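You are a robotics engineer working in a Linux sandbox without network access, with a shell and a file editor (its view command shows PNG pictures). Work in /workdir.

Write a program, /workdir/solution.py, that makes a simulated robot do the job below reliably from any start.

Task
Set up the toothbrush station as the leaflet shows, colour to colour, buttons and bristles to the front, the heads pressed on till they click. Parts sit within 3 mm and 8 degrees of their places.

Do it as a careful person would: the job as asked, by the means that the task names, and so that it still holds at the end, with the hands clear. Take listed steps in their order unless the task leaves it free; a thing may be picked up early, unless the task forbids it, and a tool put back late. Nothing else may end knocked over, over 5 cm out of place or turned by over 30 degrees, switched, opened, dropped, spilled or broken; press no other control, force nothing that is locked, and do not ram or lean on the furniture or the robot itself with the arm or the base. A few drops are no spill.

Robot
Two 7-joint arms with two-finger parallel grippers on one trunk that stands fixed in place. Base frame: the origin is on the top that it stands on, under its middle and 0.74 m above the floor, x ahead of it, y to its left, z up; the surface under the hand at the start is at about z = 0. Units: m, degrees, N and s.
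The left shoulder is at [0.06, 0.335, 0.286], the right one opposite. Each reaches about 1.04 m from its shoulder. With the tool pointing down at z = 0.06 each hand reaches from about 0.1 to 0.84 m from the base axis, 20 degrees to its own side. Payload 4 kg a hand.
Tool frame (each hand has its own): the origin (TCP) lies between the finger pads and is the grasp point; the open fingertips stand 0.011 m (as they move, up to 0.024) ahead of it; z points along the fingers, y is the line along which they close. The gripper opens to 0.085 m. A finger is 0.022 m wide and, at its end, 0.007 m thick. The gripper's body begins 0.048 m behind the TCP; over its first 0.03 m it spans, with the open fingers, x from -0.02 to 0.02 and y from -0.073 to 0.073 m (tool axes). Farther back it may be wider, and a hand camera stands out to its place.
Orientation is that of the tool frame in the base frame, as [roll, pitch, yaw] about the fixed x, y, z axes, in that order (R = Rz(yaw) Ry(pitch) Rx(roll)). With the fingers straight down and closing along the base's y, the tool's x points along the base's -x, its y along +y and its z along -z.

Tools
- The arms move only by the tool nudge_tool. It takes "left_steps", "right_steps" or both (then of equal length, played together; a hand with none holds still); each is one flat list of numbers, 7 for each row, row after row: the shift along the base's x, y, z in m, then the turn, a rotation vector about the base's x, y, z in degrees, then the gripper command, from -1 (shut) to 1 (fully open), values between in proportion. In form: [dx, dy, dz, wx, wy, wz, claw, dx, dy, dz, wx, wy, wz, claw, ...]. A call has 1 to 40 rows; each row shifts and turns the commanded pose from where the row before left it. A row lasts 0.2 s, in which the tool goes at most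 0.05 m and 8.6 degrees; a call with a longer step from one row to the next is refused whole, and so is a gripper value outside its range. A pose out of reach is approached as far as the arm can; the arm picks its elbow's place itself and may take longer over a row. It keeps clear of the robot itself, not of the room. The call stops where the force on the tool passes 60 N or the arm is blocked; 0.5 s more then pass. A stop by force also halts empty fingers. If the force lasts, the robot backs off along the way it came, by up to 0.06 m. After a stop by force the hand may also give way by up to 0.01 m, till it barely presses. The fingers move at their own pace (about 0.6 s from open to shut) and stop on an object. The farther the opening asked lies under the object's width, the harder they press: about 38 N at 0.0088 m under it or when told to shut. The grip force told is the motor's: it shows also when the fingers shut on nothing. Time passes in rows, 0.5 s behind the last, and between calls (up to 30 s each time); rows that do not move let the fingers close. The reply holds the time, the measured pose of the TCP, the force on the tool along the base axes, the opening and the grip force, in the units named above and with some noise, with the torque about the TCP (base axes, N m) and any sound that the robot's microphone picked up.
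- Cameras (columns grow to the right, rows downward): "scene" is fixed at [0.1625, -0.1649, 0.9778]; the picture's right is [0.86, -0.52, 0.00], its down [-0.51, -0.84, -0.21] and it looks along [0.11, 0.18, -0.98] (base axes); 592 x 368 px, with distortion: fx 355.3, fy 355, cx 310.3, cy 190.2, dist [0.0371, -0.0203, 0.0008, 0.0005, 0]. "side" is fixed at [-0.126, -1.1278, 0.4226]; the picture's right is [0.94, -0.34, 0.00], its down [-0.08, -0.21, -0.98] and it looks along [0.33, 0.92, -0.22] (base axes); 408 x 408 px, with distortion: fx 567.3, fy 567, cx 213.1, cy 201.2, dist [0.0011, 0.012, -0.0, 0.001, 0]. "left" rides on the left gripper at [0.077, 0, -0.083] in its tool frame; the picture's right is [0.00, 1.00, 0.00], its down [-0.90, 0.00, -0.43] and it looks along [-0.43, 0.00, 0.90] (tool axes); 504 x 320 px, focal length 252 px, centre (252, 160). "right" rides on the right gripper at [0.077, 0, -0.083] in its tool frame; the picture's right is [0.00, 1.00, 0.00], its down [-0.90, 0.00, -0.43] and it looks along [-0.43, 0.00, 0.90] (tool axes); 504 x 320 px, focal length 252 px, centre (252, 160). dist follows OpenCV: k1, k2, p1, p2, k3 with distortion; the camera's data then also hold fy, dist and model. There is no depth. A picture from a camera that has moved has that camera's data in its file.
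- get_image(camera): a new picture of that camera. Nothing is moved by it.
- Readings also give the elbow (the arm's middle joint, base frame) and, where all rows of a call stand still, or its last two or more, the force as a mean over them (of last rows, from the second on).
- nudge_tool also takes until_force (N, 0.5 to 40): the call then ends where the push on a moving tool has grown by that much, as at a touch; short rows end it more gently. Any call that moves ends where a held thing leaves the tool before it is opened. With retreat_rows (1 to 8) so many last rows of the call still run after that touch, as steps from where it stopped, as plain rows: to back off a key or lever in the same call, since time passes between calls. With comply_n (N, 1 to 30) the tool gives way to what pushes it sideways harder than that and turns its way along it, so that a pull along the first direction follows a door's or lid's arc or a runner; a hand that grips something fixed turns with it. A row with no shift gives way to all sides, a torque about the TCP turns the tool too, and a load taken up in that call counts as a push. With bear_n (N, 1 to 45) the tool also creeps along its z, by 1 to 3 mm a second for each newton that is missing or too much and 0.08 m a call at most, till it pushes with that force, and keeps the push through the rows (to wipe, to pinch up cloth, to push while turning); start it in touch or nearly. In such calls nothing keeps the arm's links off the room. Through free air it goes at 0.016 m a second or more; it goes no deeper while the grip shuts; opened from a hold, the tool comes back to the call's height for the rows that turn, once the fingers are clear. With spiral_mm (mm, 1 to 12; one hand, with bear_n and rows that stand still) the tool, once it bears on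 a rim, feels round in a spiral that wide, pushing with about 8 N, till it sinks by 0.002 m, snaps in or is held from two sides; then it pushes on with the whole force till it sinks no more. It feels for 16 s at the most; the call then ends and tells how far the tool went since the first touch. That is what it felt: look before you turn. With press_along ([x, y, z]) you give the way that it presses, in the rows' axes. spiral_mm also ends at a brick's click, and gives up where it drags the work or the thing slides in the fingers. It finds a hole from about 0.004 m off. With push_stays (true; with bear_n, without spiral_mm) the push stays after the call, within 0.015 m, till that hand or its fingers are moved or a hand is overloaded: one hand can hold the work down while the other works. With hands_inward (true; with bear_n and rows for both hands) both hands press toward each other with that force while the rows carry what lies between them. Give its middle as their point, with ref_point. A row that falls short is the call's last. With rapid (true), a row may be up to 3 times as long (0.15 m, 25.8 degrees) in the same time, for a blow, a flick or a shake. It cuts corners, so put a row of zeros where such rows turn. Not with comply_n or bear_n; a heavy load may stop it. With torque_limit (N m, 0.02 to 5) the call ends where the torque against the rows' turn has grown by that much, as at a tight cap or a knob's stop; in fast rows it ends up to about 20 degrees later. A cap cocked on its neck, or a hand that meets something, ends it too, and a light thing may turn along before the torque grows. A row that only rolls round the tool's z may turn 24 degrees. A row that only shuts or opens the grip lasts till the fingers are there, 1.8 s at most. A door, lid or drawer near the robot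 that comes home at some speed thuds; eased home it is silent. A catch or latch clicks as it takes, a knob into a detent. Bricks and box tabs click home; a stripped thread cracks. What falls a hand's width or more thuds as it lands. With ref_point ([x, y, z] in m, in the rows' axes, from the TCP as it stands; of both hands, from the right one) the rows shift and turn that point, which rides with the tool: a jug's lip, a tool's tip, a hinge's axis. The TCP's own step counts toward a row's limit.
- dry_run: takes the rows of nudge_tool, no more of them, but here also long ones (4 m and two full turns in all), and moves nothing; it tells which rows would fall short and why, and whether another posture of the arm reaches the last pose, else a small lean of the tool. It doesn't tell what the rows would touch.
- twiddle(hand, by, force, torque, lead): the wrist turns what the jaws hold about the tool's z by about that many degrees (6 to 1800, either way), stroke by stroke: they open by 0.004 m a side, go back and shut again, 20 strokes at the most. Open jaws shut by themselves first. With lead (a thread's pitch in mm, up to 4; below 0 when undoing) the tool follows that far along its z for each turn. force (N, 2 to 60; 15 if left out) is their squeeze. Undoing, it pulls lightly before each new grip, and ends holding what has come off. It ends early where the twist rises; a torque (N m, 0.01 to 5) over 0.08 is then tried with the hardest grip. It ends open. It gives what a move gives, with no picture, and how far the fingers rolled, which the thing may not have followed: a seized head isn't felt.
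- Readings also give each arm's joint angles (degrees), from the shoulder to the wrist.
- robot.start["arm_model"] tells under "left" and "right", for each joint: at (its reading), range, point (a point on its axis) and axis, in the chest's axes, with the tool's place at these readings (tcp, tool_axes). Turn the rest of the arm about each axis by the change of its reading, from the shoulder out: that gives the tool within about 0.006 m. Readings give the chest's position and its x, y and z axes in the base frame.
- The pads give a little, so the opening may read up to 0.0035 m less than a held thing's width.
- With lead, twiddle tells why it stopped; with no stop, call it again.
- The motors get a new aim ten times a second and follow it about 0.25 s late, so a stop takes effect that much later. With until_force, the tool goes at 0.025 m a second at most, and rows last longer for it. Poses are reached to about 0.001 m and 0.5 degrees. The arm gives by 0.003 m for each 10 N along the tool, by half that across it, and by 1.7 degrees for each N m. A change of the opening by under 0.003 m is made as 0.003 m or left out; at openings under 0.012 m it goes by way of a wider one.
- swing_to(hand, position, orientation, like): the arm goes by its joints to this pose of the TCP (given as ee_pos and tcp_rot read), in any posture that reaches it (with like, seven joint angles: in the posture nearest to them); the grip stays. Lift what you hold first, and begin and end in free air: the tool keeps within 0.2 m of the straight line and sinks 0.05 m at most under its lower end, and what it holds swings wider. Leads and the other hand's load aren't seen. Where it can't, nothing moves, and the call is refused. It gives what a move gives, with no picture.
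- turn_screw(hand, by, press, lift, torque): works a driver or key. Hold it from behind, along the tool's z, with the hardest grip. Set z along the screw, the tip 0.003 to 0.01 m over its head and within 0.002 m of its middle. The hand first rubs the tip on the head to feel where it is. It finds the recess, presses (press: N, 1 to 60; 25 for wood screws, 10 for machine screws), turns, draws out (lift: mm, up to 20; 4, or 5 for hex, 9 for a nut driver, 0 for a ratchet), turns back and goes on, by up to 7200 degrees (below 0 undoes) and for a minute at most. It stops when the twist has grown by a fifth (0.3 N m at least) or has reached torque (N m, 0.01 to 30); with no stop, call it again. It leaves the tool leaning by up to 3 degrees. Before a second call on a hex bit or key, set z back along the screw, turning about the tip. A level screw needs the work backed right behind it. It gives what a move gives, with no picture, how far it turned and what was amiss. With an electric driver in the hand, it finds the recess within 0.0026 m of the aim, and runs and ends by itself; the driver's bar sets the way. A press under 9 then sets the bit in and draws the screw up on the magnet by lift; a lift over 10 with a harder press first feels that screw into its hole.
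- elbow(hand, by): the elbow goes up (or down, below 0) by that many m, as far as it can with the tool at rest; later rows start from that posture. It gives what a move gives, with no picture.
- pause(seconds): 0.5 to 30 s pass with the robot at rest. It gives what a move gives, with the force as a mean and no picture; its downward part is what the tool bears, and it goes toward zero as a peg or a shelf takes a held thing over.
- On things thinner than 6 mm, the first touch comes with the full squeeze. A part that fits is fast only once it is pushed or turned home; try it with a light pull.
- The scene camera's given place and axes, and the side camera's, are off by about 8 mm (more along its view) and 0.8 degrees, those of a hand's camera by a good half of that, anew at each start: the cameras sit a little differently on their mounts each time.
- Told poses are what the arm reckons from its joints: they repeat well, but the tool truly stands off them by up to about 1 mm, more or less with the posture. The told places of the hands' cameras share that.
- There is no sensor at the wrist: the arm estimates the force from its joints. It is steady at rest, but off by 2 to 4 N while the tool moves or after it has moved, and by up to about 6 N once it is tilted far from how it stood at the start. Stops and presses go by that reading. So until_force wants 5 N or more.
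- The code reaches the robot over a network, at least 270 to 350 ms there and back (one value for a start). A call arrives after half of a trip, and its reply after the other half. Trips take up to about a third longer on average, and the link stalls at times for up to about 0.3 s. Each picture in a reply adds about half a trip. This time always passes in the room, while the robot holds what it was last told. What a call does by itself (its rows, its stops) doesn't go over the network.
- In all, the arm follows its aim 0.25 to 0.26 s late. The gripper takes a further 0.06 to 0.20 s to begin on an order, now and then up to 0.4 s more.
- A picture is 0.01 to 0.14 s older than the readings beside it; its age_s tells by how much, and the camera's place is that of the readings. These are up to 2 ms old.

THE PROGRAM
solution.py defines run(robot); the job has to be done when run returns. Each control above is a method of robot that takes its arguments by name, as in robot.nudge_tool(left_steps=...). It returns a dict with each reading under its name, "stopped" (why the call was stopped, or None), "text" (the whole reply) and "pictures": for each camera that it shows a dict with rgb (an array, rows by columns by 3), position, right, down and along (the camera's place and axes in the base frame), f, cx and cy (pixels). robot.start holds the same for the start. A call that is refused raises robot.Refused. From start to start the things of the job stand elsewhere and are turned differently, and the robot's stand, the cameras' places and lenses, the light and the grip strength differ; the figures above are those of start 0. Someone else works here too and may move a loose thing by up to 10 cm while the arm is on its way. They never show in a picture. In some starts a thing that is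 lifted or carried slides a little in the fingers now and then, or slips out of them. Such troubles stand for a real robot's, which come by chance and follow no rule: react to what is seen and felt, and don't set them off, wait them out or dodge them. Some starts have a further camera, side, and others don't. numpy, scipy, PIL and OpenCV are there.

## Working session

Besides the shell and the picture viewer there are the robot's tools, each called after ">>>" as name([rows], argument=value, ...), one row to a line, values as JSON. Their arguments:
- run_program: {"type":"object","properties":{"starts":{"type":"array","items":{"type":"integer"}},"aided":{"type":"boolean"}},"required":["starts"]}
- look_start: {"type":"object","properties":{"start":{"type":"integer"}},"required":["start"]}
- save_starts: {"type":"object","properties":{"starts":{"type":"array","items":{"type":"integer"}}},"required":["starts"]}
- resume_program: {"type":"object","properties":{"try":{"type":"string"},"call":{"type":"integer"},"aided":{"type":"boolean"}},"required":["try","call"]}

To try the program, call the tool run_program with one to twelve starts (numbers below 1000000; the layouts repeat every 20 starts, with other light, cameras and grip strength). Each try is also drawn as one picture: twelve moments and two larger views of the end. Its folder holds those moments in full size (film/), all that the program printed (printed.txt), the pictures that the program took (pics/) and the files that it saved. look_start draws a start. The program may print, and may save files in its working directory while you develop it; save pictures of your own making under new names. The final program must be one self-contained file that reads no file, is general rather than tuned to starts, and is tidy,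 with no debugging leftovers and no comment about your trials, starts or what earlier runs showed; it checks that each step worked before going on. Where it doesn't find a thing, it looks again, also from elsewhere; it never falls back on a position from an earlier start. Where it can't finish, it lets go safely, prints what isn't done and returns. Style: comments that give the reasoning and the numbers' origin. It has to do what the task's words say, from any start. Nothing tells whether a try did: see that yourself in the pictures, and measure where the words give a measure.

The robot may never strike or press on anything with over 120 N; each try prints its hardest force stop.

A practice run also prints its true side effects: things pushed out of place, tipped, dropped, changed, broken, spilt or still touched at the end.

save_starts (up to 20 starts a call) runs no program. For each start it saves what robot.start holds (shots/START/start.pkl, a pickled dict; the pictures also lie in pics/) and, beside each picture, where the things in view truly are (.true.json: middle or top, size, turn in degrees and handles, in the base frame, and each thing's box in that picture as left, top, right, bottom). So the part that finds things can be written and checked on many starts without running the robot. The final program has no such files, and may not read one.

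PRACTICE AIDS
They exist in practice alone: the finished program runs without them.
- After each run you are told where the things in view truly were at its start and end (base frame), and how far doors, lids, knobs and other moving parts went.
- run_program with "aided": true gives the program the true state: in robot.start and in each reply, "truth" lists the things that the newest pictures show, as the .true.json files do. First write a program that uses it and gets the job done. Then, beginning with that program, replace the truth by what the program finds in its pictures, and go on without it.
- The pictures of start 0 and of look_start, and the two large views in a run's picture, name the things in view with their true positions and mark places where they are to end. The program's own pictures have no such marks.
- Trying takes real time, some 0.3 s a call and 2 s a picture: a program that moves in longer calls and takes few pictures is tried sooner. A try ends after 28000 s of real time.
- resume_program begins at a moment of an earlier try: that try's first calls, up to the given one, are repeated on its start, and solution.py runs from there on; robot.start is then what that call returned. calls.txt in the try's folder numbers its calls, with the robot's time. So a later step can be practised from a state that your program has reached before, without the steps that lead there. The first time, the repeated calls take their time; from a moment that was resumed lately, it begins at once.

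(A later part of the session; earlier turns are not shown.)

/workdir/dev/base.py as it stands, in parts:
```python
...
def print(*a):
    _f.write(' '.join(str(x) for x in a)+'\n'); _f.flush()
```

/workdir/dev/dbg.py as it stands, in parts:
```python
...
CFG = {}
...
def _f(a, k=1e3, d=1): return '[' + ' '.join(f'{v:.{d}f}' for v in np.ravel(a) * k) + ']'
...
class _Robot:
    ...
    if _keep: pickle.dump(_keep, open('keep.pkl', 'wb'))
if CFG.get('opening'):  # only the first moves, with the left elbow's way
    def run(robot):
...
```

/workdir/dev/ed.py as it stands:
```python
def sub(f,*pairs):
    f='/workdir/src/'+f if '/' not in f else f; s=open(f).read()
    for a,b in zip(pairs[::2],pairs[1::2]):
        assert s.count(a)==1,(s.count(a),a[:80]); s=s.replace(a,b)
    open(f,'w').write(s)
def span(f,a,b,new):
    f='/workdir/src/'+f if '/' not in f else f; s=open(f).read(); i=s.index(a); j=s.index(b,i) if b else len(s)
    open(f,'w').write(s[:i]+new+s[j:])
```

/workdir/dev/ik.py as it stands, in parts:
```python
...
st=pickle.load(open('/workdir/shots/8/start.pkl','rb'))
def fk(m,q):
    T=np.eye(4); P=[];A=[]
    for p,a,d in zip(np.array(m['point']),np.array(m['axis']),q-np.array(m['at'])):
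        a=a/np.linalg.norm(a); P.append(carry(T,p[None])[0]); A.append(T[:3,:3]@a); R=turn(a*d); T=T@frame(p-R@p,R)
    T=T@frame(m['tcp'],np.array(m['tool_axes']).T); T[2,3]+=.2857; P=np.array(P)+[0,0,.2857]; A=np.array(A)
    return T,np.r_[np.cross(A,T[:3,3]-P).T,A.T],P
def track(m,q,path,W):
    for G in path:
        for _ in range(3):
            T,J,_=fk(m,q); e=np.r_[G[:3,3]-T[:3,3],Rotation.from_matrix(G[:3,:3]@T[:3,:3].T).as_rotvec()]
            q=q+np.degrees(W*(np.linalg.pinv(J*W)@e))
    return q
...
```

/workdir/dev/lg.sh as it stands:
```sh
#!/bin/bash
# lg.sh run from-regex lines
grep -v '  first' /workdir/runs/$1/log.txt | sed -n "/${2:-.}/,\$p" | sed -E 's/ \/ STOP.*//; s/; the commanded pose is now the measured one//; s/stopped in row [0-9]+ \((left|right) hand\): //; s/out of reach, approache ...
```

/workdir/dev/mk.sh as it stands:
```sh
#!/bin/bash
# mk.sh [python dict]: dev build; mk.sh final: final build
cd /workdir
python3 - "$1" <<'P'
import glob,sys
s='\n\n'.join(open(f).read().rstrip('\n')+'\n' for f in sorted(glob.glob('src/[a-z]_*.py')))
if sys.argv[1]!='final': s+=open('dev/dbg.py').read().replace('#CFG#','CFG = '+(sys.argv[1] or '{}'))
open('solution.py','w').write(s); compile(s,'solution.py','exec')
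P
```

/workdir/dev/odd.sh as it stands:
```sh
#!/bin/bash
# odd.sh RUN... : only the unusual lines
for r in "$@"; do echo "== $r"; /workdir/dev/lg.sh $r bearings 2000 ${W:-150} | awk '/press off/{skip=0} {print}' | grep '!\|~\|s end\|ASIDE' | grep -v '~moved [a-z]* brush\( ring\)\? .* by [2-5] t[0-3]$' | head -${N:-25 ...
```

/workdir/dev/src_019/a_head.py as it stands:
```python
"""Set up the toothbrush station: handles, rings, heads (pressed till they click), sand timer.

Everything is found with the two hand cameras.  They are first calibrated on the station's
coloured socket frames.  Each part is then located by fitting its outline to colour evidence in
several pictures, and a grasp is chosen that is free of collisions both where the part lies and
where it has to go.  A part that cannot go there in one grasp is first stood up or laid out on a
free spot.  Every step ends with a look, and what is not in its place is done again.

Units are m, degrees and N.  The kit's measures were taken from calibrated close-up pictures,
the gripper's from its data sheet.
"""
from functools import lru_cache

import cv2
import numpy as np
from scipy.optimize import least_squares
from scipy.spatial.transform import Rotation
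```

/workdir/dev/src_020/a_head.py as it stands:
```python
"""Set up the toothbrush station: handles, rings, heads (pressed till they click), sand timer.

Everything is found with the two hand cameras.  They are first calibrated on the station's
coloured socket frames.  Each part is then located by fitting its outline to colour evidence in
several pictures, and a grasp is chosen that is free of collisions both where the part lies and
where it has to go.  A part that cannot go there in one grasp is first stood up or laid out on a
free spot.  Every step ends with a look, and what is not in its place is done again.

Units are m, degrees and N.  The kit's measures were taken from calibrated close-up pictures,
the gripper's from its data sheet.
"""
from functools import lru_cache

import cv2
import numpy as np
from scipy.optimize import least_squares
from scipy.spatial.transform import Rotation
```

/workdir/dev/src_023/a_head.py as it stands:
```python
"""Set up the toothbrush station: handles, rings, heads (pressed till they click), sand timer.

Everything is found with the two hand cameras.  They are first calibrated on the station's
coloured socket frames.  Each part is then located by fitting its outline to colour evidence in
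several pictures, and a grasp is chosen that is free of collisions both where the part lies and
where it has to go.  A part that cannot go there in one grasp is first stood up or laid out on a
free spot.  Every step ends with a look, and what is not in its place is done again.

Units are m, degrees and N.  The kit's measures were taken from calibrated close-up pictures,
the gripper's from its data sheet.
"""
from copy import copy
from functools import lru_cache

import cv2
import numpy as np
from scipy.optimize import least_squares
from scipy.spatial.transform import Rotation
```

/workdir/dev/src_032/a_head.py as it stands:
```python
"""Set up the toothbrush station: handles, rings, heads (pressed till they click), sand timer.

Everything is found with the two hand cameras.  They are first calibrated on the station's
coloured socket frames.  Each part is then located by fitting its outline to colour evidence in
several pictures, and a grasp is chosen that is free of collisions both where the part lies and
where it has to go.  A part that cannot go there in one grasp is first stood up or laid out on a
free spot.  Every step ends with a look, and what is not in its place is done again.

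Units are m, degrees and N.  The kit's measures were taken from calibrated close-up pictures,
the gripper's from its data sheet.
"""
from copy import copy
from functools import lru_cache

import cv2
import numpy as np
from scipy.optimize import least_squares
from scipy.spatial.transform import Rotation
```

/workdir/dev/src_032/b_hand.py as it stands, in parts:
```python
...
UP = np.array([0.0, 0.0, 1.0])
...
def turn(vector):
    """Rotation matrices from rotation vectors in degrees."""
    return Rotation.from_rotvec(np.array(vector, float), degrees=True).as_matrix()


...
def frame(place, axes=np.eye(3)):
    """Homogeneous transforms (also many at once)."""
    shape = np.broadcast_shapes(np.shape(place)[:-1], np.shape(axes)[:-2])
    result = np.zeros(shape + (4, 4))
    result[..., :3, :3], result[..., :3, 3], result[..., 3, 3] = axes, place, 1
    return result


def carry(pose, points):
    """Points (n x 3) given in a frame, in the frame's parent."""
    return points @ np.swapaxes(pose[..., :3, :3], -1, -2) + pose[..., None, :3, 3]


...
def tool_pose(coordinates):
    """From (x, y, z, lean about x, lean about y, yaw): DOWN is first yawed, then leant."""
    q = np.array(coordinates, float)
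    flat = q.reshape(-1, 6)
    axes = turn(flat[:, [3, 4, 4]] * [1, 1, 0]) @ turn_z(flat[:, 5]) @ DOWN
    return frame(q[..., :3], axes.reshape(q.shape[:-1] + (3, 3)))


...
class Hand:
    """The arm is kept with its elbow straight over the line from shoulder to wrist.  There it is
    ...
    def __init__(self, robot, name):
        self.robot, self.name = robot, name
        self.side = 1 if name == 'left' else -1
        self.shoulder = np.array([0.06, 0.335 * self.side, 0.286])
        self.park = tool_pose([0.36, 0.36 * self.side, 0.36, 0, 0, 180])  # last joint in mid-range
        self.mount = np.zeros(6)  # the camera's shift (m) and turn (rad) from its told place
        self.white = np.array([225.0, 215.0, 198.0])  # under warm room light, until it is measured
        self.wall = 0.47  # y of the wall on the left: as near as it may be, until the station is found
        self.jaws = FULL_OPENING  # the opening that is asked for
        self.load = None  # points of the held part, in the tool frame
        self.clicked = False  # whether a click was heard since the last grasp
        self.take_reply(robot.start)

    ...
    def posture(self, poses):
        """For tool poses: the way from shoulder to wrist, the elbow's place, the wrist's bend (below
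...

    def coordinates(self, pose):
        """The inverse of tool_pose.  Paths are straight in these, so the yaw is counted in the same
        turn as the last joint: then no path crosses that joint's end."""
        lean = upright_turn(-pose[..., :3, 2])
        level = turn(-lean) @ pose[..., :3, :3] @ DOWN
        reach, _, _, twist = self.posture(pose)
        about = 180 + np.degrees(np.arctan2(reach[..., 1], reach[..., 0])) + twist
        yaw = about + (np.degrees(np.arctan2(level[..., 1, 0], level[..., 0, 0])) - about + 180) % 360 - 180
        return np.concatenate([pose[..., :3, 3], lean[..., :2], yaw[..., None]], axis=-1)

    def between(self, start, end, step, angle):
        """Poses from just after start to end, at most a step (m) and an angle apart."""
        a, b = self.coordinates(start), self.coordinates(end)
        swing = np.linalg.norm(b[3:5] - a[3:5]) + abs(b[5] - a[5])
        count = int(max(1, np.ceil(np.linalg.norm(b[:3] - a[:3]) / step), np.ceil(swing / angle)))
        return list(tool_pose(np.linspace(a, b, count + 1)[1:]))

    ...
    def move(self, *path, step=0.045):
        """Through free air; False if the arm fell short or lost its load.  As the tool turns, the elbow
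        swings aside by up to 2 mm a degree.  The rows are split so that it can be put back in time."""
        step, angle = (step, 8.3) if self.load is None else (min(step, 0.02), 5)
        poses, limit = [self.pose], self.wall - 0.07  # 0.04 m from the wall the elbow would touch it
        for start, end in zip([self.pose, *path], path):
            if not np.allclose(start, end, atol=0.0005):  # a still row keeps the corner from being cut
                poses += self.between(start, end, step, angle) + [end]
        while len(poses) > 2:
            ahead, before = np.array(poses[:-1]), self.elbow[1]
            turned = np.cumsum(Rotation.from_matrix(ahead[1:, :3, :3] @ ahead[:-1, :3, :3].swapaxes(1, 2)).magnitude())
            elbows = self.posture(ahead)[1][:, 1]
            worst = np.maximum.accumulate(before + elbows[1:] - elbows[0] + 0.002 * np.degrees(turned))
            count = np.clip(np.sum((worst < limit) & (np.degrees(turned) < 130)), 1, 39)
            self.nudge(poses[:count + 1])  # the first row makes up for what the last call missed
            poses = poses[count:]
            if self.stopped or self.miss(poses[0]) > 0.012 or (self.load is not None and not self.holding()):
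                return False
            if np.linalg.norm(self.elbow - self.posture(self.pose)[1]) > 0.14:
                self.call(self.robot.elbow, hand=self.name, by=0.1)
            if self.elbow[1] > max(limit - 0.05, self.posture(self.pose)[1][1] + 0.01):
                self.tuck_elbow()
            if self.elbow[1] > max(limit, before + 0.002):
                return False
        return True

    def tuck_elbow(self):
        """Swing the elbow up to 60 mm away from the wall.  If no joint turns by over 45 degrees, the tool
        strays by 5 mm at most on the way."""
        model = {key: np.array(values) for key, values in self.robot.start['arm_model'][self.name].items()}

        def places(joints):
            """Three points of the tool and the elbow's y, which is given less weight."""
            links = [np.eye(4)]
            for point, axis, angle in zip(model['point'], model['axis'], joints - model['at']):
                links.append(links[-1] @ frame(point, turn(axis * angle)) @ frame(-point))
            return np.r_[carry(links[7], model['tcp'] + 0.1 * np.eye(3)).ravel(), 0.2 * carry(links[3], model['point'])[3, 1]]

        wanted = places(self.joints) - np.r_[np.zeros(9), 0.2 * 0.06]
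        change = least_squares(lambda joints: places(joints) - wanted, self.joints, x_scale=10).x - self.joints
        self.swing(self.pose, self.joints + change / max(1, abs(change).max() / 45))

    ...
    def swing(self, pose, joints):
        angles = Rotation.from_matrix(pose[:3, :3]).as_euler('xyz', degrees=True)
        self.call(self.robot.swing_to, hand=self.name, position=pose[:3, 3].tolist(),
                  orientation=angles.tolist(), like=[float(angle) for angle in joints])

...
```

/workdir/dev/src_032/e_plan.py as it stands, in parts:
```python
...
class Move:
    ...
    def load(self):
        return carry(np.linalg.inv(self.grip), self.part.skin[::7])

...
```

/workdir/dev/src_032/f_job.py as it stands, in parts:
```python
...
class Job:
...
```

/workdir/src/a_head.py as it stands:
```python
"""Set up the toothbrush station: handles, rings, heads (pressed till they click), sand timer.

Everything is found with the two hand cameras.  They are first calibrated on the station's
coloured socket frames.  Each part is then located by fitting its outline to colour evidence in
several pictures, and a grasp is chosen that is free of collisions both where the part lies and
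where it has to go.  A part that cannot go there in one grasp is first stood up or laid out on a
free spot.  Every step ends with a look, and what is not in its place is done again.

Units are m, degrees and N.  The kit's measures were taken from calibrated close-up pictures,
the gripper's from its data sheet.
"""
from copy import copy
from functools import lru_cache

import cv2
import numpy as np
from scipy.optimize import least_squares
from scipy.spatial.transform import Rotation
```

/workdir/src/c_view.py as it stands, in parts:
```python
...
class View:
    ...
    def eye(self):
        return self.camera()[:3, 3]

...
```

```bash
cd /workdir; wc -l dev/ik.py; head -c 2500 dev/ik.py; echo; grep -l "pinv\|lstsq" dev/*.py; sed -n 113,121p runs/023_start33/calls.txt; python3 - <<'E'
import pickle
s=pickle.load(open('/workdir/shots/13/start.pkl','rb')); print(s['arm_model']['left'])
E
```

```text
21 dev/ik.py
import sys,pickle,re; sys.path.insert(0,'/workdir')
exec(open('/workdir/src/a_head.py').read()+open('/workdir/src/b_hand.py').read())
np.set_printoptions(suppress=True,precision=1,linewidth=200)
st=pickle.load(open('/workdir/shots/8/start.pkl','rb'))
def fk(m,q):
    T=np.eye(4); P=[];A=[]
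    for p,a,d in zip(np.array(m['point']),np.array(m['axis']),q-np.array(m['at'])):
        a=a/np.linalg.norm(a); P.append(carry(T,p[None])[0]); A.append(T[:3,:3]@a); R=turn(a*d); T=T@frame(p-R@p,R)
    T=T@frame(m['tcp'],np.array(m['tool_axes']).T); T[2,3]+=.2857; P=np.array(P)+[0,0,.2857]; A=np.array(A)
    return T,np.r_[np.cross(A,T[:3,3]-P).T,A.T],P
def track(m,q,path,W):
    for G in path:
        for _ in range(3):
            T,J,_=fk(m,q); e=np.r_[G[:3,3]-T[:3,3],Rotation.from_matrix(G[:3,:3]@T[:3,:3].T).as_rotvec()]
            q=q+np.degrees(W*(np.linalg.pinv(J*W)@e))
    return q
d=pickle.load(open('/workdir/runs/011_start8/data.pkl','rb'))['views']; L=open('/workdir/runs/011_start8/log.txt').read().strip().split('\n')
Q=[np.array(eval(l[l.rindex('['):])) for l in L]
for i in (1,2,3,4,5,7,8,9,10,11):
    n=d[i]['hand']; h=Hand(type('R',(),dict(start=st))(),n); m=st['arm_model'][n]
    q=track(m,Q[i-1],h.between(d[i-1]['pose'],d[i]['pose'],.02,4),np.ones(7)); print(n,Q[i],q-Q[i])

dev/ba.py
dev/ba13.py
dev/ik.py
dev/mkprobe2.py
113 311.5 s nudge_tool
114 311.8 s get_image
115 320.0 s nudge_tool
116 326.4 s swing_to
117 328.0 s nudge_tool
118 331.1 s nudge_tool
119 332.6 s nudge_tool
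120 334.5 s swing_to
121 336.6 s nudge_tool
{'at': [-6.04, 14.39, -32.94, 97.74, 8.02, 70.42, 151.0], 'range': [[-175.0, 175.0], [-126.0, 126.0], [-175.0, 175.0], [2.0, 145.0], [-175.0, 175.0], [-117.0, 117.0], [-175.0, 175.0]], 'point': [[0.06, 0.33, -0.1283], [0.0594, 0.3353, 0.0], [0.1108, 0.3472, 0.2038], [0.16, 0.347, 0.4084], [0.3291, 0.2466, 0.339], [0.4163, 0.1983, 0.3033], [0.4156, 0.1977, 0.1359]], 'axis': [[0.0, 0.0, -1.0], [-0.1051, 0.9945, 0.0], [0.2472, 0.0261, 0.9686], [0.4355, 0.89, -0.1352], [0.8244, -0.4546, -0.3372], [0.4817, 0.8763, -0.0038], [-0.0037, -0.0023, -1.0]], 'slides': [False, False, False, False, False, False, False], 'tcp': [0.4151, 0.1974, -0.0062], 'tool_axes': [[-1.0, -0.0036, 0.0037], [-0.0036, 1.0, -0.0023], [-0.0037, -0.0023, -1.0]]}
```

```bash
cd /workdir; OMP_NUM_THREADS=1 python3 dev/ik.py; cat > /tmp/t.py <<'E'
exec(open('/workdir/dev/ik.py').read().split("d=pickle.load")[0])
h=Hand(type('R',(),dict(start=st))(),'left'); m=st['arm_model']['left']
q=np.array([-4,-2,2,98,0,83,6.]); T,_,P=fk(m,q); print(T[:3,3],P[3])
for W in (np.ones(7),):
  for path in ([tool_pose([.35,.29,.20,-18.47,-1.47,147.65])],[tool_pose([.35,.24,.2,-33,-3.4,124.1])]):
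    qq=q; a=T
    for b in path:
      for G in h.between(a,b,.045,8.3): qq=track(m,qq,[G],W); print(qq.round(),fk(m,qq)[2][3]*1e3,h.posture(G)[1]*1e3)
      a=b
    print()
E
python3 /tmp/t.py
```

```text
left [ -7.2  34.6 -72.5  86.5  10.3  93.4 114.3] [ 0.  -0.2  0.4  0.  -0.2 -0.1  0.3]
left [  5.   33.2 -60.8 103.1  21.9  65.8  95.3] [-0.1  0.1 -0.1  0.   0.  -0.1 -0.1]
left [ 39.1  37.1 -48.   83.5  28.3  71.9  64.8] [-0.1  0.1 -0.3 -0.   0.2  0.1 -0.2]
left [ 39.4  29.5 -26.5  89.   13.8  64.7   1. ] [-0.3  0.2 -0.5 -0.1  0.3  0.2 -0.3]
left [ 46.1  23.2  -4.4  95.8   1.9  61.1 -71.1] [-0.2  0.1 -0.2 -0.   0.1  0.1 -0.2]
right [ -6.9  34.6 -72.1  86.3  10.1  93.5 114.5] [ 0.   0.1 -0.2 -0.1  0.1  0.1 -0.1]
right [ -2.6  30.5 -63.3 107.8  20.7  64.6  99.8] [ 0.   0.1 -0.  -0.1  0.   0.  -0. ]
right [ 33.5  33.3 -50.3  90.6  26.9  69.2  66. ] [-0.1  0.  -0.3  0.   0.1  0.  -0.1]
right [ 34.2  25.7 -28.3  95.5  13.1  62.1   3.7] [-0.4  0.1 -0.6 -0.1  0.3  0.2 -0.2]
right [ 40.7  19.7  -6.6 101.3   2.5  59.2 -68.3] [-0.3  0.  -0.3  0.   0.1 -0.  -0.1]
[0.4 0.4 0.4] [0.  0.3 0.7]
[ -4.  -2.   3. 102.  -3.  79.  12.] [ 46.9 334.3 706.3] [ 47.4 333.7 706.8]
[ -5.  -1.   3. 106.  -5.  75.  18.] [ 50.7 334.6 706.4] [ 51.3 334.  706.9]
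[ -5.  -0.   4. 110.  -8.  70.  25.] [ 57.  335.1 706.5] [ 57.5 334.7 707. ]
[ -5.   1.   4. 114. -12.  66.  33.] [ 65.9 335.9 706.4] [ 66.5 335.9 706.9]
[ -6.   2.   5. 118. -15.  62.  41.] [ 77.9 337.2 706. ] [ 78.4 337.9 706.6]
[ -7.   5.   5. 121. -19.  57.  50.] [ 93.3 339.4 705.1] [ 93.6 340.9 705.6]
[ -8.   7.   4. 125. -24.  53.  60.] [112.2 342.7 703.1] [112.5 344.9 703.6]

[ -4.  -2.   3. 101.  -3.  80.  13.] [ 45.4 334.2 706.2] [ 45.9 333.5 706.8]
[ -5.  -2.   3. 104.  -6.  78.  20.] [ 46.6 334.2 706.3] [ 47.2 333.4 706.8]
[ -5.  -1.   4. 107.  -9.  75.  27.] [ 49.1 334.4 706.3] [ 49.7 333.6 706.9]
[ -5.  -1.   5. 109. -13.  72.  34.] [ 53.  334.7 706.4] [ 53.7 334.  707. ]
[ -6.  -0.   5. 112. -16.  70.  43.] [ 58.5 335.2 706.5] [ 59.1 334.8 707. ]
[ -6.   1.   6. 115. -20.  67.  51.] [ 65.9 336.  706.4] [ 66.4 336.3 706.9]
[ -7.   2.   6. 118. -24.  64.  60.] [ 75.3 337.3 706.2] [ 75.6 338.3 706.7]
[ -8.   4.   7. 121. -28.  62.  70.] [ 86.9 339.1 705.5] [ 87.1 341.2 706.1]
[ -9.   6.   7. 124. -32.  60.  80.] [101.1 341.8 704.3] [101.  345.  704.9]
[-10.   8.   6. 126. -37.  58.  91.] [117.8 345.8 702.2] [117.6 349.9 702.8]
[-12.  11.   5. 129. -42.  56. 102.] [137.3 351.5 698.8] [137.  355.8 699.4]
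```

```bash
cd /workdir; cat >> dev/dbg.py <<'E'
if CFG.get('lean33'):  # the move in which the upper arm met the wall
    def run(robot):
        r = _Robot(robot); job = Job(r); h = job.hands[0]; h.wall = .52; print('start', _f(h.elbow, 1e3, 0), _f(h.pose[:3, 3], 1e3, 0), _f(h.joints, 1, 0))
        old = Hand.take_reply
        def new(s, reply): old(s, reply); print(' ', _f(s.elbow, 1e3, 0), _f(s.pose[:3, 3], 1e3, 0), _f(s.joints, 1, 0), s.stopped or '', 'LEANT' * ('leant' in reply.get('text', '')))
        Hand.take_reply = new
        exec(CFG['lean33'])
E
dev/mk.sh "dict(lean33='h.swing_to_park(); h.swing_to_park(); h.swing(h.park,[0,-2,6,98,0,83,6])')"
```

```text
(no output)
```

>>> resume_program(try="023_start33", call=115, aided=true)

```text
start 33: the program ran to its end; ended at 336 s after 3 calls; force stops 0; side effects: none; picture: runs/034_start33/film.png
truly, at the start (base frame, m): blue brush handle middle [0.42, 0.09, 0.084], turned -90.0 degrees; blue brush ring middle [0.263, 0.071, 0.014], turned -68.0 degrees; orange brush handle middle [0.42, 0.22, 0.084], turned -90.0 degrees; orange brush ring middle [0.23, 0.013, 0.014], turned 49.0 degrees; pink brush handle middle [0.42, 0.155, 0.084], turned -90.0 degrees; pink brush ring middle [0.296, 0.226, 0.014], turned -125.0 degrees; sand timer middle [0.257, -0.105, 0.047], turned 148.0 degrees; sonic brush head middle [0.412, -0.235, 0.044], turned -90.0 degrees; sonic brush head middle [0.412, -0.295, 0.044], turned -90.0 degrees; sonic brush head middle [0.412, -0.355, 0.044], turned -90.0 degrees; toothbrush leaflet middle [0.645, -0.096, 0.133], turned -91.0 degrees; toothbrush station middle [0.35, -0.07, 0.021], turned -90.0 degrees; green work board middle [0.36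, -0.07, 0.012], turned -90.0 degrees
truly, at the end (base frame, m): blue brush handle middle [0.42, 0.09, 0.084], turned -90.0 degrees; blue brush ring middle [0.263, 0.071, 0.014], turned -68.0 degrees; orange brush handle middle [0.342, 0.247, 0.021], turned -150.0 degrees; orange brush ring middle [0.23, 0.013, 0.014], turned 49.0 degrees; pink brush handle middle [0.35, -0.105, 0.092], turned -90.0 degrees; pink brush ring middle [0.296, 0.226, 0.014], turned -125.0 degrees; sand timer middle [0.257, -0.105, 0.047], turned 148.0 degrees; sonic brush head middle [0.412, -0.235, 0.044], turned -90.0 degrees; sonic brush head middle [0.412, -0.295, 0.044], turned -90.0 degrees; sonic brush head middle [0.412, -0.355, 0.044], turned -90.0 degrees; toothbrush station middle [0.35, -0.07, 0.021], turned -90.0 degrees
start [50 318 707] [360 360 360] [-132 0 -123 97 -0 83 10]
  [48 332 707] [360 360 360] [-94 1 -87 97 1 83 6]  
  [50 332 707] [360 360 360] [-86 1 -79 97 1 83 6]  
  [48 336 707] [360 360 360] [-94 2 -88 97 2 83 6]
```

```bash
cd /workdir; dev/mk.sh "dict(lean33='''
def sw(p,like):
    rep=robot.swing_to(hand='left',position=p,orientation=[180,0,0],like=like); h.take_reply(rep); print('   ',rep['clock'],rep['text'][:300].replace(chr(10),' / '))
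sw([.36,.36,.36],[0,10,0,80,0,90,0])
sw([.44,.36,.36],[0,10,0,80,0,90,0])
sw([.36,.36,.36],[0,10,0,80,0,90,0])
'''.replace('robot.','globals()[\"RB\"].').replace('h.take','globals()[\"HH\"].take'))"; sed -i "s/^        exec(CFG\['lean33'\])/        globals().update(RB=robot, HH=h); exec(CFG['lean33'], globals())/" dev/dbg.py solution.py; tail -3 solution.py; grep -n "^CFG" -A3 solution.py | head
```

```text
        def new(s, reply): old(s, reply); print(' ', _f(s.elbow, 1e3, 0), _f(s.pose[:3, 3], 1e3, 0), _f(s.joints, 1, 0), s.stopped or '', 'LEANT' * ('leant' in reply.get('text', '')))
        Hand.take_reply = new
        globals().update(RB=robot, HH=h); exec(CFG['lean33'], globals())
1723:CFG = {}
1724:CFG = dict(lean33='''
1725-def sw(p,like):
1726-    rep=robot.swing_to(hand='left',position=p,orientation=[180,0,0],like=like); h.take_reply(rep); print('   ',rep['clock'],rep['text'][:300].replace(chr(10),' / '))
1727-sw([.36,.36,.36],[0,10,0,80,0,90,0])
```

>>> resume_program(try="023_start33", call=115, aided=true)

```text
start 33: the program ran to its end; ended at 333 s after 3 calls; force stops 0; side effects: none; picture: runs/035_start33/film.png
truly, at the start (base frame, m): blue brush handle middle [0.42, 0.09, 0.084], turned -90.0 degrees; blue brush ring middle [0.263, 0.071, 0.014], turned -68.0 degrees; orange brush handle middle [0.42, 0.22, 0.084], turned -90.0 degrees; orange brush ring middle [0.23, 0.013, 0.014], turned 49.0 degrees; pink brush handle middle [0.42, 0.155, 0.084], turned -90.0 degrees; pink brush ring middle [0.296, 0.226, 0.014], turned -125.0 degrees; sand timer middle [0.257, -0.105, 0.047], turned 148.0 degrees; sonic brush head middle [0.412, -0.235, 0.044], turned -90.0 degrees; sonic brush head middle [0.412,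 -0.295, 0.044], turned -90.0 degrees; sonic brush head middle [0.412, -0.355, 0.044], turned -90.0 degrees; toothbrush leaflet middle [0.645, -0.096, 0.133], turned -91.0 degrees; toothbrush station middle [0.35, -0.07, 0.021], turned -90.0 degrees; green work board middle [0.36, -0.07, 0.012], turned -90.0 degrees
truly, at the end (base frame, m): blue brush handle middle [0.42, 0.09, 0.084], turned -90.0 degrees; blue brush ring middle [0.263, 0.071, 0.014], turned -68.0 degrees; orange brush handle middle [0.342, 0.247, 0.021], turned -150.0 degrees; orange brush ring middle [0.23, 0.013, 0.014], turned 49.0 degrees; pink brush handle middle [0.35, -0.105, 0.092], turned -90.0 degrees; pink brush ring middle [0.296, 0.226, 0.014], turned -125.0 degrees; sand timer middle [0.257, -0.105, 0.047], turned 148.0 degrees; sonic brush head middle [0.412, -0.235, 0.044], turned -90.0 degrees; sonic brush head middle [0.412, -0.295, 0.044], turned -90.0 degrees; sonic brush head middle [0.412, -0.355, 0.044], turned -90.0 degrees; toothbrush station middle [0.35, -0.07, 0.021], turned -90.0 degrees
start [50 318 707] [360 360 360] [-132 0 -123 97 -0 83 10]
  [48 332 707] [360 360 360] [-94 1 -87 97 1 83 6]  
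    326.3 clock: 326.3 / left_ee_pos: [0.3598, 0.3601, 0.3601] / left_tcp_rot: [179.9, 0.0, 0.2] / left_force: [-1.6, 1.3, 1.9] / left_moment: [-0.27, -0.16, -0.12] / left_opening: 0.0852 / left_finger_force: 0.1 / left_joint angles: [-93.7, 1.3, -87.2, 96.7, 1.2, 83.2, 6.1] / left_elbow: [0.0479, 0.332, 0.7069] / right_ee_pos
  [127 344 701] [440 360 360] [-7 9 -3 86 0 84 4]  
    331.2 clock: 331.2 / left_ee_pos: [0.44, 0.3597, 0.3601] / left_tcp_rot: [179.9, 0.0, 0.2] / left_force: [-0.3, 1.9, 1.0] / left_moment: [-0.4, 0.01, -0.04] / left_opening: 0.0852 / left_finger_force: 0.1 / left_joint angles: [-7.3, 9.4, -3.2, 86.3, 0.5, 84.3, 4.0] / left_elbow: [0.1269, 0.3441, 0.701] / right_ee_pos: [0.3
  [48 334 706] [360 360 360] [-9 -2 -3 98 -0 83 6]  
    332.9 clock: 332.9 / left_ee_pos: [0.36, 0.3603, 0.36] / left_tcp_rot: [179.9, -0.2, 0.2] / left_force: [-1.0, 2.5, 1.5] / left_moment: [-0.39, -0.04, -0.04] / left_opening: 0.0852 / left_finger_force: 0.0 / left_joint angles: [-8.8, -1.5, -2.6, 98.3, -0.2, 83.1, 6.0] / left_elbow: [0.0479, 0.3339, 0.7061] / right_ee_pos:
```

```bash
cd /workdir; python3 - <<'E'
exec(open('dev/ed.py').read())
sub('b_hand.py',
"""        self.park = tool_pose([0.36, 0.36 * self.side, 0.36, 0, 0, 180])  # last joint in mid-range
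""","""        self.model = {key: np.array(values) for key, values in robot.start['arm_model'][name].items()}
        # At the park the last joint is in mid-range, and the upper arm leans clear of its upright dead point.
        self.park = tool_pose([0.44, 0.36 * self.side, 0.36, 0, 0, 180])
""",
"""    def coordinates(self, pose):
""","""    def links(self, joints):
        \"\"\"For these joint angles, the frames that carry the arm model's seven joints and its tool.\"\"\"
        links = [frame(self.shoulder * UP)]  # the chest
        for point, axis, angle in zip(self.model['point'], self.model['axis'], joints - self.model['at']):
            links.append(links[-1] @ frame(point, turn(axis * angle)) @ frame(-point))
        return np.array(links)

    def elbow_forecast(self, poses):
        \"\"\"The elbow's y at these poses, if the arm follows them with the least turning of its joints.\"\"\"
        joints, forecast = self.joints, []
        for pose in poses:
            for _ in range(2):
                links = self.links(joints)
                tool = links[7] @ frame(self.model['tcp'], self.model['tool_axes'].T)
                points = carry(links[:7], self.model['point'][:, None])[:, 0]
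                axes = np.einsum('nij,nj->ni', links[:7, :3, :3], self.model['axis'])
                error = np.r_[pose[:3, 3] - tool[:3, 3], Rotation.from_matrix(pose[:3, :3] @ tool[:3, :3].T).as_rotvec()]
                change = np.linalg.pinv(np.c_[np.cross(axes, tool[:3, 3] - points), axes].T, 0.005) @ error
                joints = np.clip(joints + np.degrees(change), *self.model['range'].T)
            forecast.append(points[3, 1])
        return np.array(forecast)

    def coordinates(self, pose):
""")
span('b_hand.py',"        model = {key: np.array(values) for key, values in self.robot.start","        wanted = places(",
'''        def places(joints):
            """Three points of the tool and the elbow's y, which is given less weight."""
            links = self.links(joints)
            elbow = carry(links[3], self.model['point'])[3]
            return np.r_[carry(links[7], self.model['tcp'] + 0.1 * np.eye(3)).ravel(), 0.2 * elbow[1]]

''')
E
cat > /tmp/t.py <<'E'
exec(open('/workdir/dev/ik.py').read().split("d=pickle.load")[0])
import time
h=Hand(type('R',(),dict(start=st))(),'left')
h.joints=np.array([-93.7,1.3,-87.2,96.7,1.2,83.2,6.1]); a=tool_pose([.36,.36,.36,0,0,180])
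P=h.between(a,tool_pose([.35,.29,.20,-18.47,-1.47,147.65]),.045,8.3); t=time.time(); print(h.elbow_forecast(P)*1e3,time.time()-t, '(true end 484)')
P=h.between(a,tool_pose([.35,.24,.13,-33,-3.4,124]),.045,8.3); print(h.elbow_forecast(P)*1e3)
d=pickle.load(open('/workdir/runs/011_start8/data.pkl','rb'))['views']; L=open('/workdir/runs/011_start8/log.txt').read().strip().split('\n')
Q=[np.array(eval(l[l.rindex('['):])) for l in L]
for i in (1,2,3,4,5):
    h=Hand(type('R',(),dict(start=st))(),d[i]['hand']); h.joints=Q[i-1]; print(d[i]['hand'],h.elbow_forecast(h.between(d[i-1]['pose'],d[i]['pose'],.045,8.3))[-1]*1e3, fk(st['arm_model'][d[i]['hand']],Q[i])[2][3,1]*1e3)
E
python3 /tmp/t.py; cat dev/off.py
```

```text
[350.3 374.  400.7 427.2 453.5 479.4 504.4] 0.004401206970214844 (true end 484)
[352.6 375.9 402.9 430.3 457.9 485.3 512.1 537.7 561.5 583.1 602. ]
left 367.3605447349268 369.0250372410937
left 321.3609896390814 318.8909704151314
left 178.87203622809943 178.12361455902743
left 204.86442463497647 204.71335954865054
left 214.4705878031234 214.60316215861744
import sys,pickle,glob,time,os
exec(''.join(open(f).read() for f in sorted(glob.glob('/workdir/src/[a-z]_*.py'))))
np.set_printoptions(suppress=True,linewidth=220,precision=2)
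class FH:
    def __init__(s,n): s.name=n; s.mount=np.zeros(6); s.white=np.array([225.,215,198])
def loadset(f,cal=True):
    D=pickle.load(open(f,'rb')); H={n:FH(n) for n in('left','right')}; V=[]
    for d in D['views']:
        h=H[d['hand']]; h.pose=d['pose']; h.opening=d['opening']; v=View(h,d['pic']); v.tag=d['tag']; V.append(v)
    if cal:
        c=pickle.load(open(f[:-8]+'cal.pkl','rb'))
        for n in H: H[n].mount,H[n].white,H[n].station=c[n]
    return D,H,V
```

```bash
cd /workdir; python3 - <<'E'
exec(open('dev/ed.py').read())
sub('b_hand.py',
"""        swings aside by up to 2 mm a degree.  The rows are split so that it can be put back in time.\"\"\"""",
"""        swings aside by up to 2 mm a degree, and near the arm's dead point by more than that.  The rows
        are split so that it can be put back in time.\"\"\"""",
"""            worst = np.maximum.accumulate(before + elbows[1:] - elbows[0] + 0.002 * np.degrees(turned))
""","""            worst = np.maximum.accumulate(np.maximum(before + elbows[1:] - elbows[0] + 0.002 * np.degrees(turned),
                                                     self.elbow_forecast(ahead[1:]) + 0.015))
""",
"""        ends.  At the park it is upright, so that there they can be turned back without a wide swing.\"\"\"""",
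"""        ends.  At the park they can be turned back without a wide swing.\"\"\"""")
E
dev/mk.sh "dict(lean33='''
h=HH
h.swing(tool_pose([.36,.36,.36,0,0,180]),[0,10,0,80,0,90,0])
print(h.move(tool_pose([.35,.24,.2,-33,-3.4,124])))
print(h.move(h.park), h.wound_up())
h.swing_to_park()
''')"
```

```text
(no output)
```

>>> resume_program(try="023_start33", call=115, aided=true)

```text
start 33: the program ran to its end; ended at 346 s after 11 calls; force stops 0; side effects: none; picture: runs/036_start33/film.png
truly, at the start (base frame, m): blue brush handle middle [0.42, 0.09, 0.084], turned -90.0 degrees; blue brush ring middle [0.263, 0.071, 0.014], turned -68.0 degrees; orange brush handle middle [0.42, 0.22, 0.084], turned -90.0 degrees; orange brush ring middle [0.23, 0.013, 0.014], turned 49.0 degrees; pink brush handle middle [0.42, 0.155, 0.084], turned -90.0 degrees; pink brush ring middle [0.296, 0.226, 0.014], turned -125.0 degrees; sand timer middle [0.257, -0.105, 0.047], turned 148.0 degrees; sonic brush head middle [0.412, -0.235, 0.044], turned -90.0 degrees; sonic brush head middle [0.412, -0.295, 0.044], turned -90.0 degrees; sonic brush head middle [0.412, -0.355, 0.044], turned -90.0 degrees; toothbrush leaflet middle [0.645, -0.096, 0.133], turned -91.0 degrees; toothbrush station middle [0.35, -0.07, 0.021], turned -90.0 degrees; green work board middle [0.36, -0.07, 0.012], turned -90.0 degrees
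truly, at the end (base frame, m): blue brush handle middle [0.42, 0.09, 0.084], turned -90.0 degrees; blue brush ring middle [0.263, 0.071, 0.014], turned -68.0 degrees; orange brush handle middle [0.342, 0.247, 0.021], turned -150.0 degrees; orange brush ring middle [0.23, 0.013, 0.014], turned 49.0 degrees; pink brush handle middle [0.35, -0.105, 0.092], turned -90.0 degrees; pink brush ring middle [0.296, 0.226, 0.014], turned -125.0 degrees; sand timer middle [0.257, -0.105, 0.047], turned 148.0 degrees; sonic brush head middle [0.412, -0.235, 0.044], turned -90.0 degrees; sonic brush head middle [0.412, -0.295, 0.044], turned -90.0 degrees; sonic brush head middle [0.412, -0.355, 0.044], turned -90.0 degrees; toothbrush station middle [0.35, -0.07, 0.021], turned -90.0 degrees
start [50 318 707] [360 360 360] [-132 0 -123 97 -0 83 10]
  [48 332 707] [360 360 360] [-94 1 -88 97 1 83 6]  
  [52 428 695] [356 316 302] [-88 14 -91 108 3 71 16]  
  [52 364 705] [356 317 302] [-86 5 -79 108 -7 71 29]  
  [60 410 699] [354 294 273] [-82 12 -80 114 -7 64 37]  
  [66 350 706] [354 294 273] [-53 3 -43 114 -17 66 48]  
  [119 431 690] [349 240 200] [-56 17 -48 128 -29 47 87]  
  [131 371 699] [349 240 200] [-26 11 -11 129 -39 53 99]  
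True
  [105 348 704] [407 317 302] [-15 7 -7 102 -12 72 32]  
  [126 346 701] [440 360 359] [-9 9 -5 86 1 84 4]  
True False
  [126 346 701] [440 360 360] [-9 9 -5 86 1 84 4]  
  [127 342 701] [440 360 360] [-6 9 -1 86 0 84 4]
```

```bash
cd /workdir; python3 - <<'E'
s=open('dev/dbg.py').read(); open('dev/dbg.py','w').write(s[:s.index("if CFG.get('opening')")])
E
dev/mk.sh "dict(keep=1,limit=3200)"
```

```text
(no output)
```

>>> run_program(starts=[85,78,86,90], aided=true)

```text
start 85: the program ran to its end; ended at 664 s after 264 calls; force stops 0; side effects: none; picture: runs/037_start85/film.png
truly, at the start (base frame, m): blue brush handle middle [0.37, 0.04, 0.084], turned -90.0 degrees; blue brush ring middle [0.199, 0.121, 0.014], turned -125.0 degrees; orange brush handle middle [0.37, 0.17, 0.084], turned -90.0 degrees; orange brush ring middle [0.208, -0.253, 0.014], turned 11.0 degrees; pink brush handle middle [0.37, 0.105, 0.084], turned -90.0 degrees; pink brush ring middle [0.154, 0.03, 0.005], turned 23.0 degrees; sand timer middle [0.212, -0.367, 0.047], turned -164.0 degrees; sonic brush head middle [0.362, -0.285, 0.044], turned -90.0 degrees; sonic brush head middle [0.362, -0.345, 0.044], turned -90.0 degrees; sonic brush head middle [0.362, -0.405, 0.044], turned -90.0 degrees; toothbrush leaflet middle [0.571, -0.084, 0.133], turned -91.0 degrees; toothbrush station middle [0.3, -0.12, 0.021], turned -90.0 degrees; green work board middle [0.31, -0.12, 0.012], turned -90.0 degrees
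truly, at the end (base frame, m): blue brush handle middle [0.3, -0.052, 0.092], turned -92.0 degrees; blue brush ring middle [0.3, -0.051, 0.147], turned -128.0 degrees; orange brush handle middle [0.3, -0.104, 0.092], turned -90.0 degrees; orange brush ring middle [0.3, -0.104, 0.147], turned 5.0 degrees; pink brush handle middle [0.3, -0.156, 0.092], turned -90.0 degrees; pink brush ring middle [0.299, -0.156, 0.147], turned 14.0 degrees; sand timer middle [0.3, -0.204, 0.055], turned 170.0 degrees; sonic brush head middle [0.297, -0.156, 0.187], turned -91.0 degrees; sonic brush head middle [0.297, -0.104, 0.187], turned -90.0 degrees; sonic brush head middle [0.297, -0.052, 0.187], turned -91.0 degrees; toothbrush leaflet middle [0.571, -0.084, 0.133], turned -91.0 degrees; toothbrush station middle [0.3, -0.12, 0.021], turned -90.0 degrees; green work board middle [0.31, -0.12, 0.012], turned -90.0 degrees
The station is set up.

start 78: the program ran to its end; ended at 738 s after 293 calls; force stops 0; side effects: none; picture: runs/037_start78/film.png
truly, at the start (base frame, m): blue brush handle middle [0.42, 0.04, 0.084], turned -90.0 degrees; blue brush ring middle [0.198, -0.14, 0.005], turned 21.0 degrees; orange brush handle middle [0.42, 0.17, 0.084], turned -90.0 degrees; orange brush ring middle [0.247, 0.173, 0.014], turned 62.0 degrees; pink brush handle middle [0.42, 0.105, 0.084], turned -90.0 degrees; pink brush ring middle [0.272, -0.028, 0.014], turned -40.0 degrees; sand timer middle [0.271, -0.257, 0.047], turned 91.0 degrees; sonic brush head middle [0.412, -0.285, 0.044], turned -90.0 degrees; sonic brush head middle [0.412, -0.345, 0.044], turned -90.0 degrees; sonic brush head middle [0.412, -0.405, 0.044], turned -90.0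 degrees; toothbrush leaflet middle [0.626, -0.109, 0.133], turned -88.0 degrees; toothbrush station middle [0.35, -0.12, 0.021], turned -90.0 degrees; green work board middle [0.36, -0.12, 0.012], turned -90.0 degrees
truly, at the end (base frame, m): blue brush handle middle [0.35, -0.052, 0.092], turned -90.0 degrees; blue brush ring middle [0.35, -0.052, 0.147], turned 23.0 degrees; orange brush handle middle [0.35, -0.104, 0.092], turned -90.0 degrees; orange brush ring middle [0.35, -0.103, 0.147], turned 60.0 degrees; pink brush handle middle [0.35, -0.156, 0.092], turned -90.0 degrees; pink brush ring middle [0.35, -0.156, 0.147], turned -40.0 degrees; sand timer middle [0.351, -0.204, 0.055], turned 88.0 degrees; sonic brush head middle [0.347, -0.156, 0.187], turned -89.0 degrees; sonic brush head middle [0.347, -0.104, 0.187], turned -90.0 degrees; sonic brush head middle [0.347, -0.052, 0.187], turned -90.0 degrees; toothbrush leaflet middle [0.626, -0.109, 0.133], turned -88.0 degrees; toothbrush station middle [0.35, -0.12, 0.021], turned -90.0 degrees; green work board middle [0.36, -0.12, 0.012], turned -90.0 degrees
blue ring: it is no longer where it was
The station is set up.

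start 86: the program ran to its end; ended at 768 s after 301 calls; force stops 0; side effects: none; picture: runs/037_start86/film.png
truly, at the start (base frame, m): blue brush handle middle [0.37, 0.04, 0.084], turned -90.0 degrees; blue brush ring middle [0.173, 0.272, 0.005], turned 132.0 degrees; orange brush handle middle [0.37, 0.17, 0.084], turned -90.0 degrees; orange brush ring middle [0.173, 0.123, 0.014], turned 112.0 degrees; pink brush handle middle [0.37, 0.105, 0.084], turned -90.0 degrees; pink brush ring middle [0.2, -0.023, 0.014], turned -53.0 degrees; sand timer middle [0.132, -0.272, 0.012], turned 90.0 degrees; sonic brush head middle [0.362, -0.285, 0.044], turned -90.0 degrees; sonic brush head middle [0.362, -0.345, 0.044], turned -90.0 degrees; sonic brush head middle [0.362, -0.405, 0.044], turned -90.0 degrees; toothbrush leaflet middle [0.568, -0.187, 0.133], turned -91.0 degrees; toothbrush station middle [0.3, -0.12, 0.021], turned -90.0 degrees; green work board middle [0.31, -0.12, 0.012], turned -90.0 degrees
truly, at the end (base frame, m): blue brush handle middle [0.3, -0.052, 0.092], turned -90.0 degrees; blue brush ring middle [0.301, -0.052, 0.147], turned 158.0 degrees; orange brush handle middle [0.3, -0.104, 0.092], turned -90.0 degrees; orange brush ring middle [0.3, -0.103, 0.147], turned 110.0 degrees; pink brush handle middle [0.3, -0.156, 0.092], turned -90.0 degrees; pink brush ring middle [0.299, -0.155, 0.147], turned -52.0 degrees; sand timer middle [0.301, -0.204, 0.055], turned 56.0 degrees; sonic brush head middle [0.297, -0.156, 0.187], turned -89.0 degrees; sonic brush head middle [0.298, -0.104, 0.187], turned -89.0 degrees; sonic brush head middle [0.298, -0.052, 0.187], turned -90.0 degrees; toothbrush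 leaflet middle [0.568, -0.187, 0.133], turned -91.0 degrees; toothbrush station middle [0.3, -0.12, 0.021], turned -90.0 degrees; green work board middle [0.31, -0.12, 0.012], turned -90.0 degrees
The station is set up.

start 90: the program ran to its end; ended at 790 s after 305 calls; force stops 0; side effects: none; picture: runs/037_start90/film.png
truly, at the start (base frame, m): blue brush handle middle [0.37, 0.24, 0.084], turned -90.0 degrees; blue brush ring middle [0.156, 0.217, 0.005], turned 86.0 degrees; orange brush handle middle [0.37, 0.37, 0.084], turned -90.0 degrees; orange brush ring middle [0.162, 0.291, 0.009], turned -87.0 degrees; pink brush handle middle [0.37, 0.305, 0.084], turned -90.0 degrees; pink brush ring middle [0.157, 0.39, 0.005], turned -62.0 degrees; sand timer middle [0.244, -0.301, 0.012], turned 1.0 degrees; sonic brush head middle [0.362, -0.085, 0.044], turned -90.0 degrees; sonic brush head middle [0.362, -0.145, 0.044], turned -90.0 degrees; sonic brush head middle [0.362, -0.205, 0.044], turned -90.0 degrees; toothbrush leaflet middle [0.579, -0.021, 0.133], turned -89.0 degrees; toothbrush station middle [0.3, 0.08, 0.021], turned -90.0 degrees; green work board middle [0.31, 0.08, 0.012], turned -90.0 degrees
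truly, at the end (base frame, m): blue brush handle middle [0.3, 0.148, 0.092], turned -90.0 degrees; blue brush ring middle [0.3, 0.148, 0.147], turned 79.0 degrees; orange brush handle middle [0.3, 0.096, 0.092], turned -91.0 degrees; orange brush ring middle [0.3, 0.097, 0.147], turned 56.0 degrees; pink brush handle middle [0.3, 0.044, 0.092], turned -90.0 degrees; pink brush ring middle [0.3, 0.043, 0.147], turned -66.0 degrees; sand timer middle [0.301, -0.004, 0.055], turned -170.0 degrees; sonic brush head middle [0.297, 0.044, 0.187], turned -89.0 degrees; sonic brush head middle [0.297, 0.096, 0.187], turned -89.0 degrees; sonic brush head middle [0.298, 0.147, 0.187], turned -89.0 degrees
blue ring: it is no longer where it was
The station is set up.
```

```bash
cd /workdir; dev/odd.sh 037_start85 037_start78 037_start86 037_start90; grep -h "press off\|insert off" runs/037*/log.txt | awk '{$1="";print}' | grep press | cut -c1-60
```

```text
== 037_start85
188|481s   ~moved pink brush ring [304 -155 148] by 4 t178
247|622s ! nudge_tool it sank and bears again, or is held from two sides
264|664s end pics 62 elbows 6 max elbow y-wall -0.129 real 805s cpu 92
== 037_start78
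168|443s   ~moved blue brush ring [190 -123 5] by 19 t0
169|443s   ~moved blue brush ring [165 -68 5] by 60 t0
169|443s ! SETBACK it is no longer where it was
170|445s   ~moved blue brush ring [159 -57 5] by 13 t0
293|738s end pics 67 elbows 6 max elbow y-wall -0.121 real 842s cpu 97
== 037_start86
255|645s plan r hold1 ASIDE [300 -345 21] t90 lean 30>30 yaw 179 cost 5.6 stop 0
301|768s end pics 65 elbows 5 max elbow y-wall -0.130 real 916s cpu 98
== 037_start90
140|366s plan l hold0 ASIDE [226 329 18] t90 lean 37>37 yaw 188 cost 5.4 stop 0
180|476s   ~moved blue brush ring [137 262 5] by 49 t0
181|476s   ~moved blue brush ring [131 276 5] by 15 t0
181|476s ! SETBACK it is no longer where it was
246|634s   ~moved orange brush ring [302 95 148] by 3 t179
305|790s end pics 70 elbows 9 max elbow y-wall -0.128 real 910s cpu 98
 press off [4.7 2.2 -1.0] F [-1 2 1]
 press off [4.1 1.4 -1.6] F [-0 1 2]
 press off [4.4 2.3 -1.5] F [-1 1 0]
 press off [4.7 1.9 -0.2] F [1 -1 1]
 press off [3.5 3.2 -0.5] F [2 -0 1]
 press off [1.6 2.7 -0.3] F [2 -1 1]
 press off [4.1 1.7 -0.6] F [1 -1 -2]
 press off [3.5 2.6 -1.0] F [1 -2 -2]
 press off [2.9 2.4 -1.2] F [0 -3 -2]
 press off [4.1 -1.7 -3.2] F [1 1 3]
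 press off [3.6 -2.7 -1.7] F [1 0 -0]
 press off [2.9 2.4 -1.3] F [-1 -2 2]
```

```bash
cd /workdir; for r in 037_start85 037_start78 037_start86 037_start90; do dev/lg.sh $r 'find sand' 12 150 | grep -v "station\|review\|s end"; echo; done
```

```text
236|592s find sand timer r [212 -368 47] t0 err[-0.5 -0.5 -0.0] Tt0 y-164.0 c0.79 v1.7
236|592s plan r hold0 final lean 25>25 yaw 159 cost 0.7 stop 0
242|606s grasp w23.8 F33 [212 -368 47] t0 err[-0.3 0.3 -0.0] Tt1 y-164.0
244|611s load [301 -203 91] t0 err[-0.3 -0.9 -0.6] Tt1 y172.0 S [300.3 -120.5] 0.3
247|622s ! nudge_tool it sank and bears again, or is held from two sides
247|622s insert off [-1.9 -2.2 -0.2] F [0 0 1]
256|642s find sand timer r [300 -205 55] t0 err[0.1 -1.3 -0.0] Tt0 y170.0 c0.80 v1.4

267|673s find sand timer r [271 -258 47] t0 err[-0.0 -1.0 -0.0] Tt0 y91.0 c0.84 v2.0
267|673s plan r hold0 final lean 20>20 yaw 138 cost 0.4 stop 0
272|690s grasp w24.0 F41 [271 -258 47] t0 err[0.2 -1.2 -0.0] Tt0 y91.0
274|693s load [351 -203 91] t0 err[0.3 -0.4 -0.2] Tt0 y89.0 S [351.2 -119.8] 0.1
276|699s insert off [-0.3 -0.9 0.1] F [-0 1 2]
284|713s find sand timer r [350 -205 55] t0 err[-1.1 -1.3 0.0] Tt0 y88.0 c0.77 v1.3

255|645s find sand timer r [132 -272 12] t90 err[-0.2 -0.3 -0.0] Tt90 y90.0 c0.81 v1.9
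255|645s plan r hold1 ASIDE [300 -345 21] t90 lean 30>30 yaw 179 cost 5.6 stop 0
262|665s grasp w24.2 F42 [132 -272 12] t90 err[-0.1 0.7 -0.0] Tt90 y89.0
273|693s find sand timer r [298 -344 21] t90 err[-1.1 0.7 -0.0] Tt90 y0.0 c0.80 v1.6
273|693s plan r hold0 final lean 28>65 yaw 92 cost 2.9 stop 0
279|710s grasp w24.2 F39 [298 -344 21] t90 err[1.0 0.8 -0.0] Tt90 y2.0
281|718s load [301 -202 91] t0 err[0.6 0.7 0.6] Tt3 y56.0 S [299.6 -119.9] 0.3
284|725s insert off [0.3 0.1 1.2] F [-1 2 0]
293|747s find sand timer r [299 -204 55] t0 err[-1.5 0.5 -0.0] Tt0 y56.0 c0.78 v1.4

275|706s find sand timer r [243 -301 12] t90 err[-1.0 0.4 -0.1] Tt90 y1.0 c0.90 v2.0
275|706s plan r hold0 final lean 41>50 yaw 87 cost 3.0 stop 0
282|727s grasp w23.8 F41 [243 -300 12] t90 err[0.5 -0.4 -0.1] Tt90 y-1.0
285|741s load [300 -4 92] t0 err[-0.7 0.5 0.7] Tt1 y-171.0 S [300.5 80.7] 0.2
287|746s insert off [-0.6 0.3 1.2] F [-1 -0 2]
296|767s find sand timer r [301 -5 55] t0 err[-0.1 -1.1 0.0] Tt0 y-170.0 c0.73 v1.4
```

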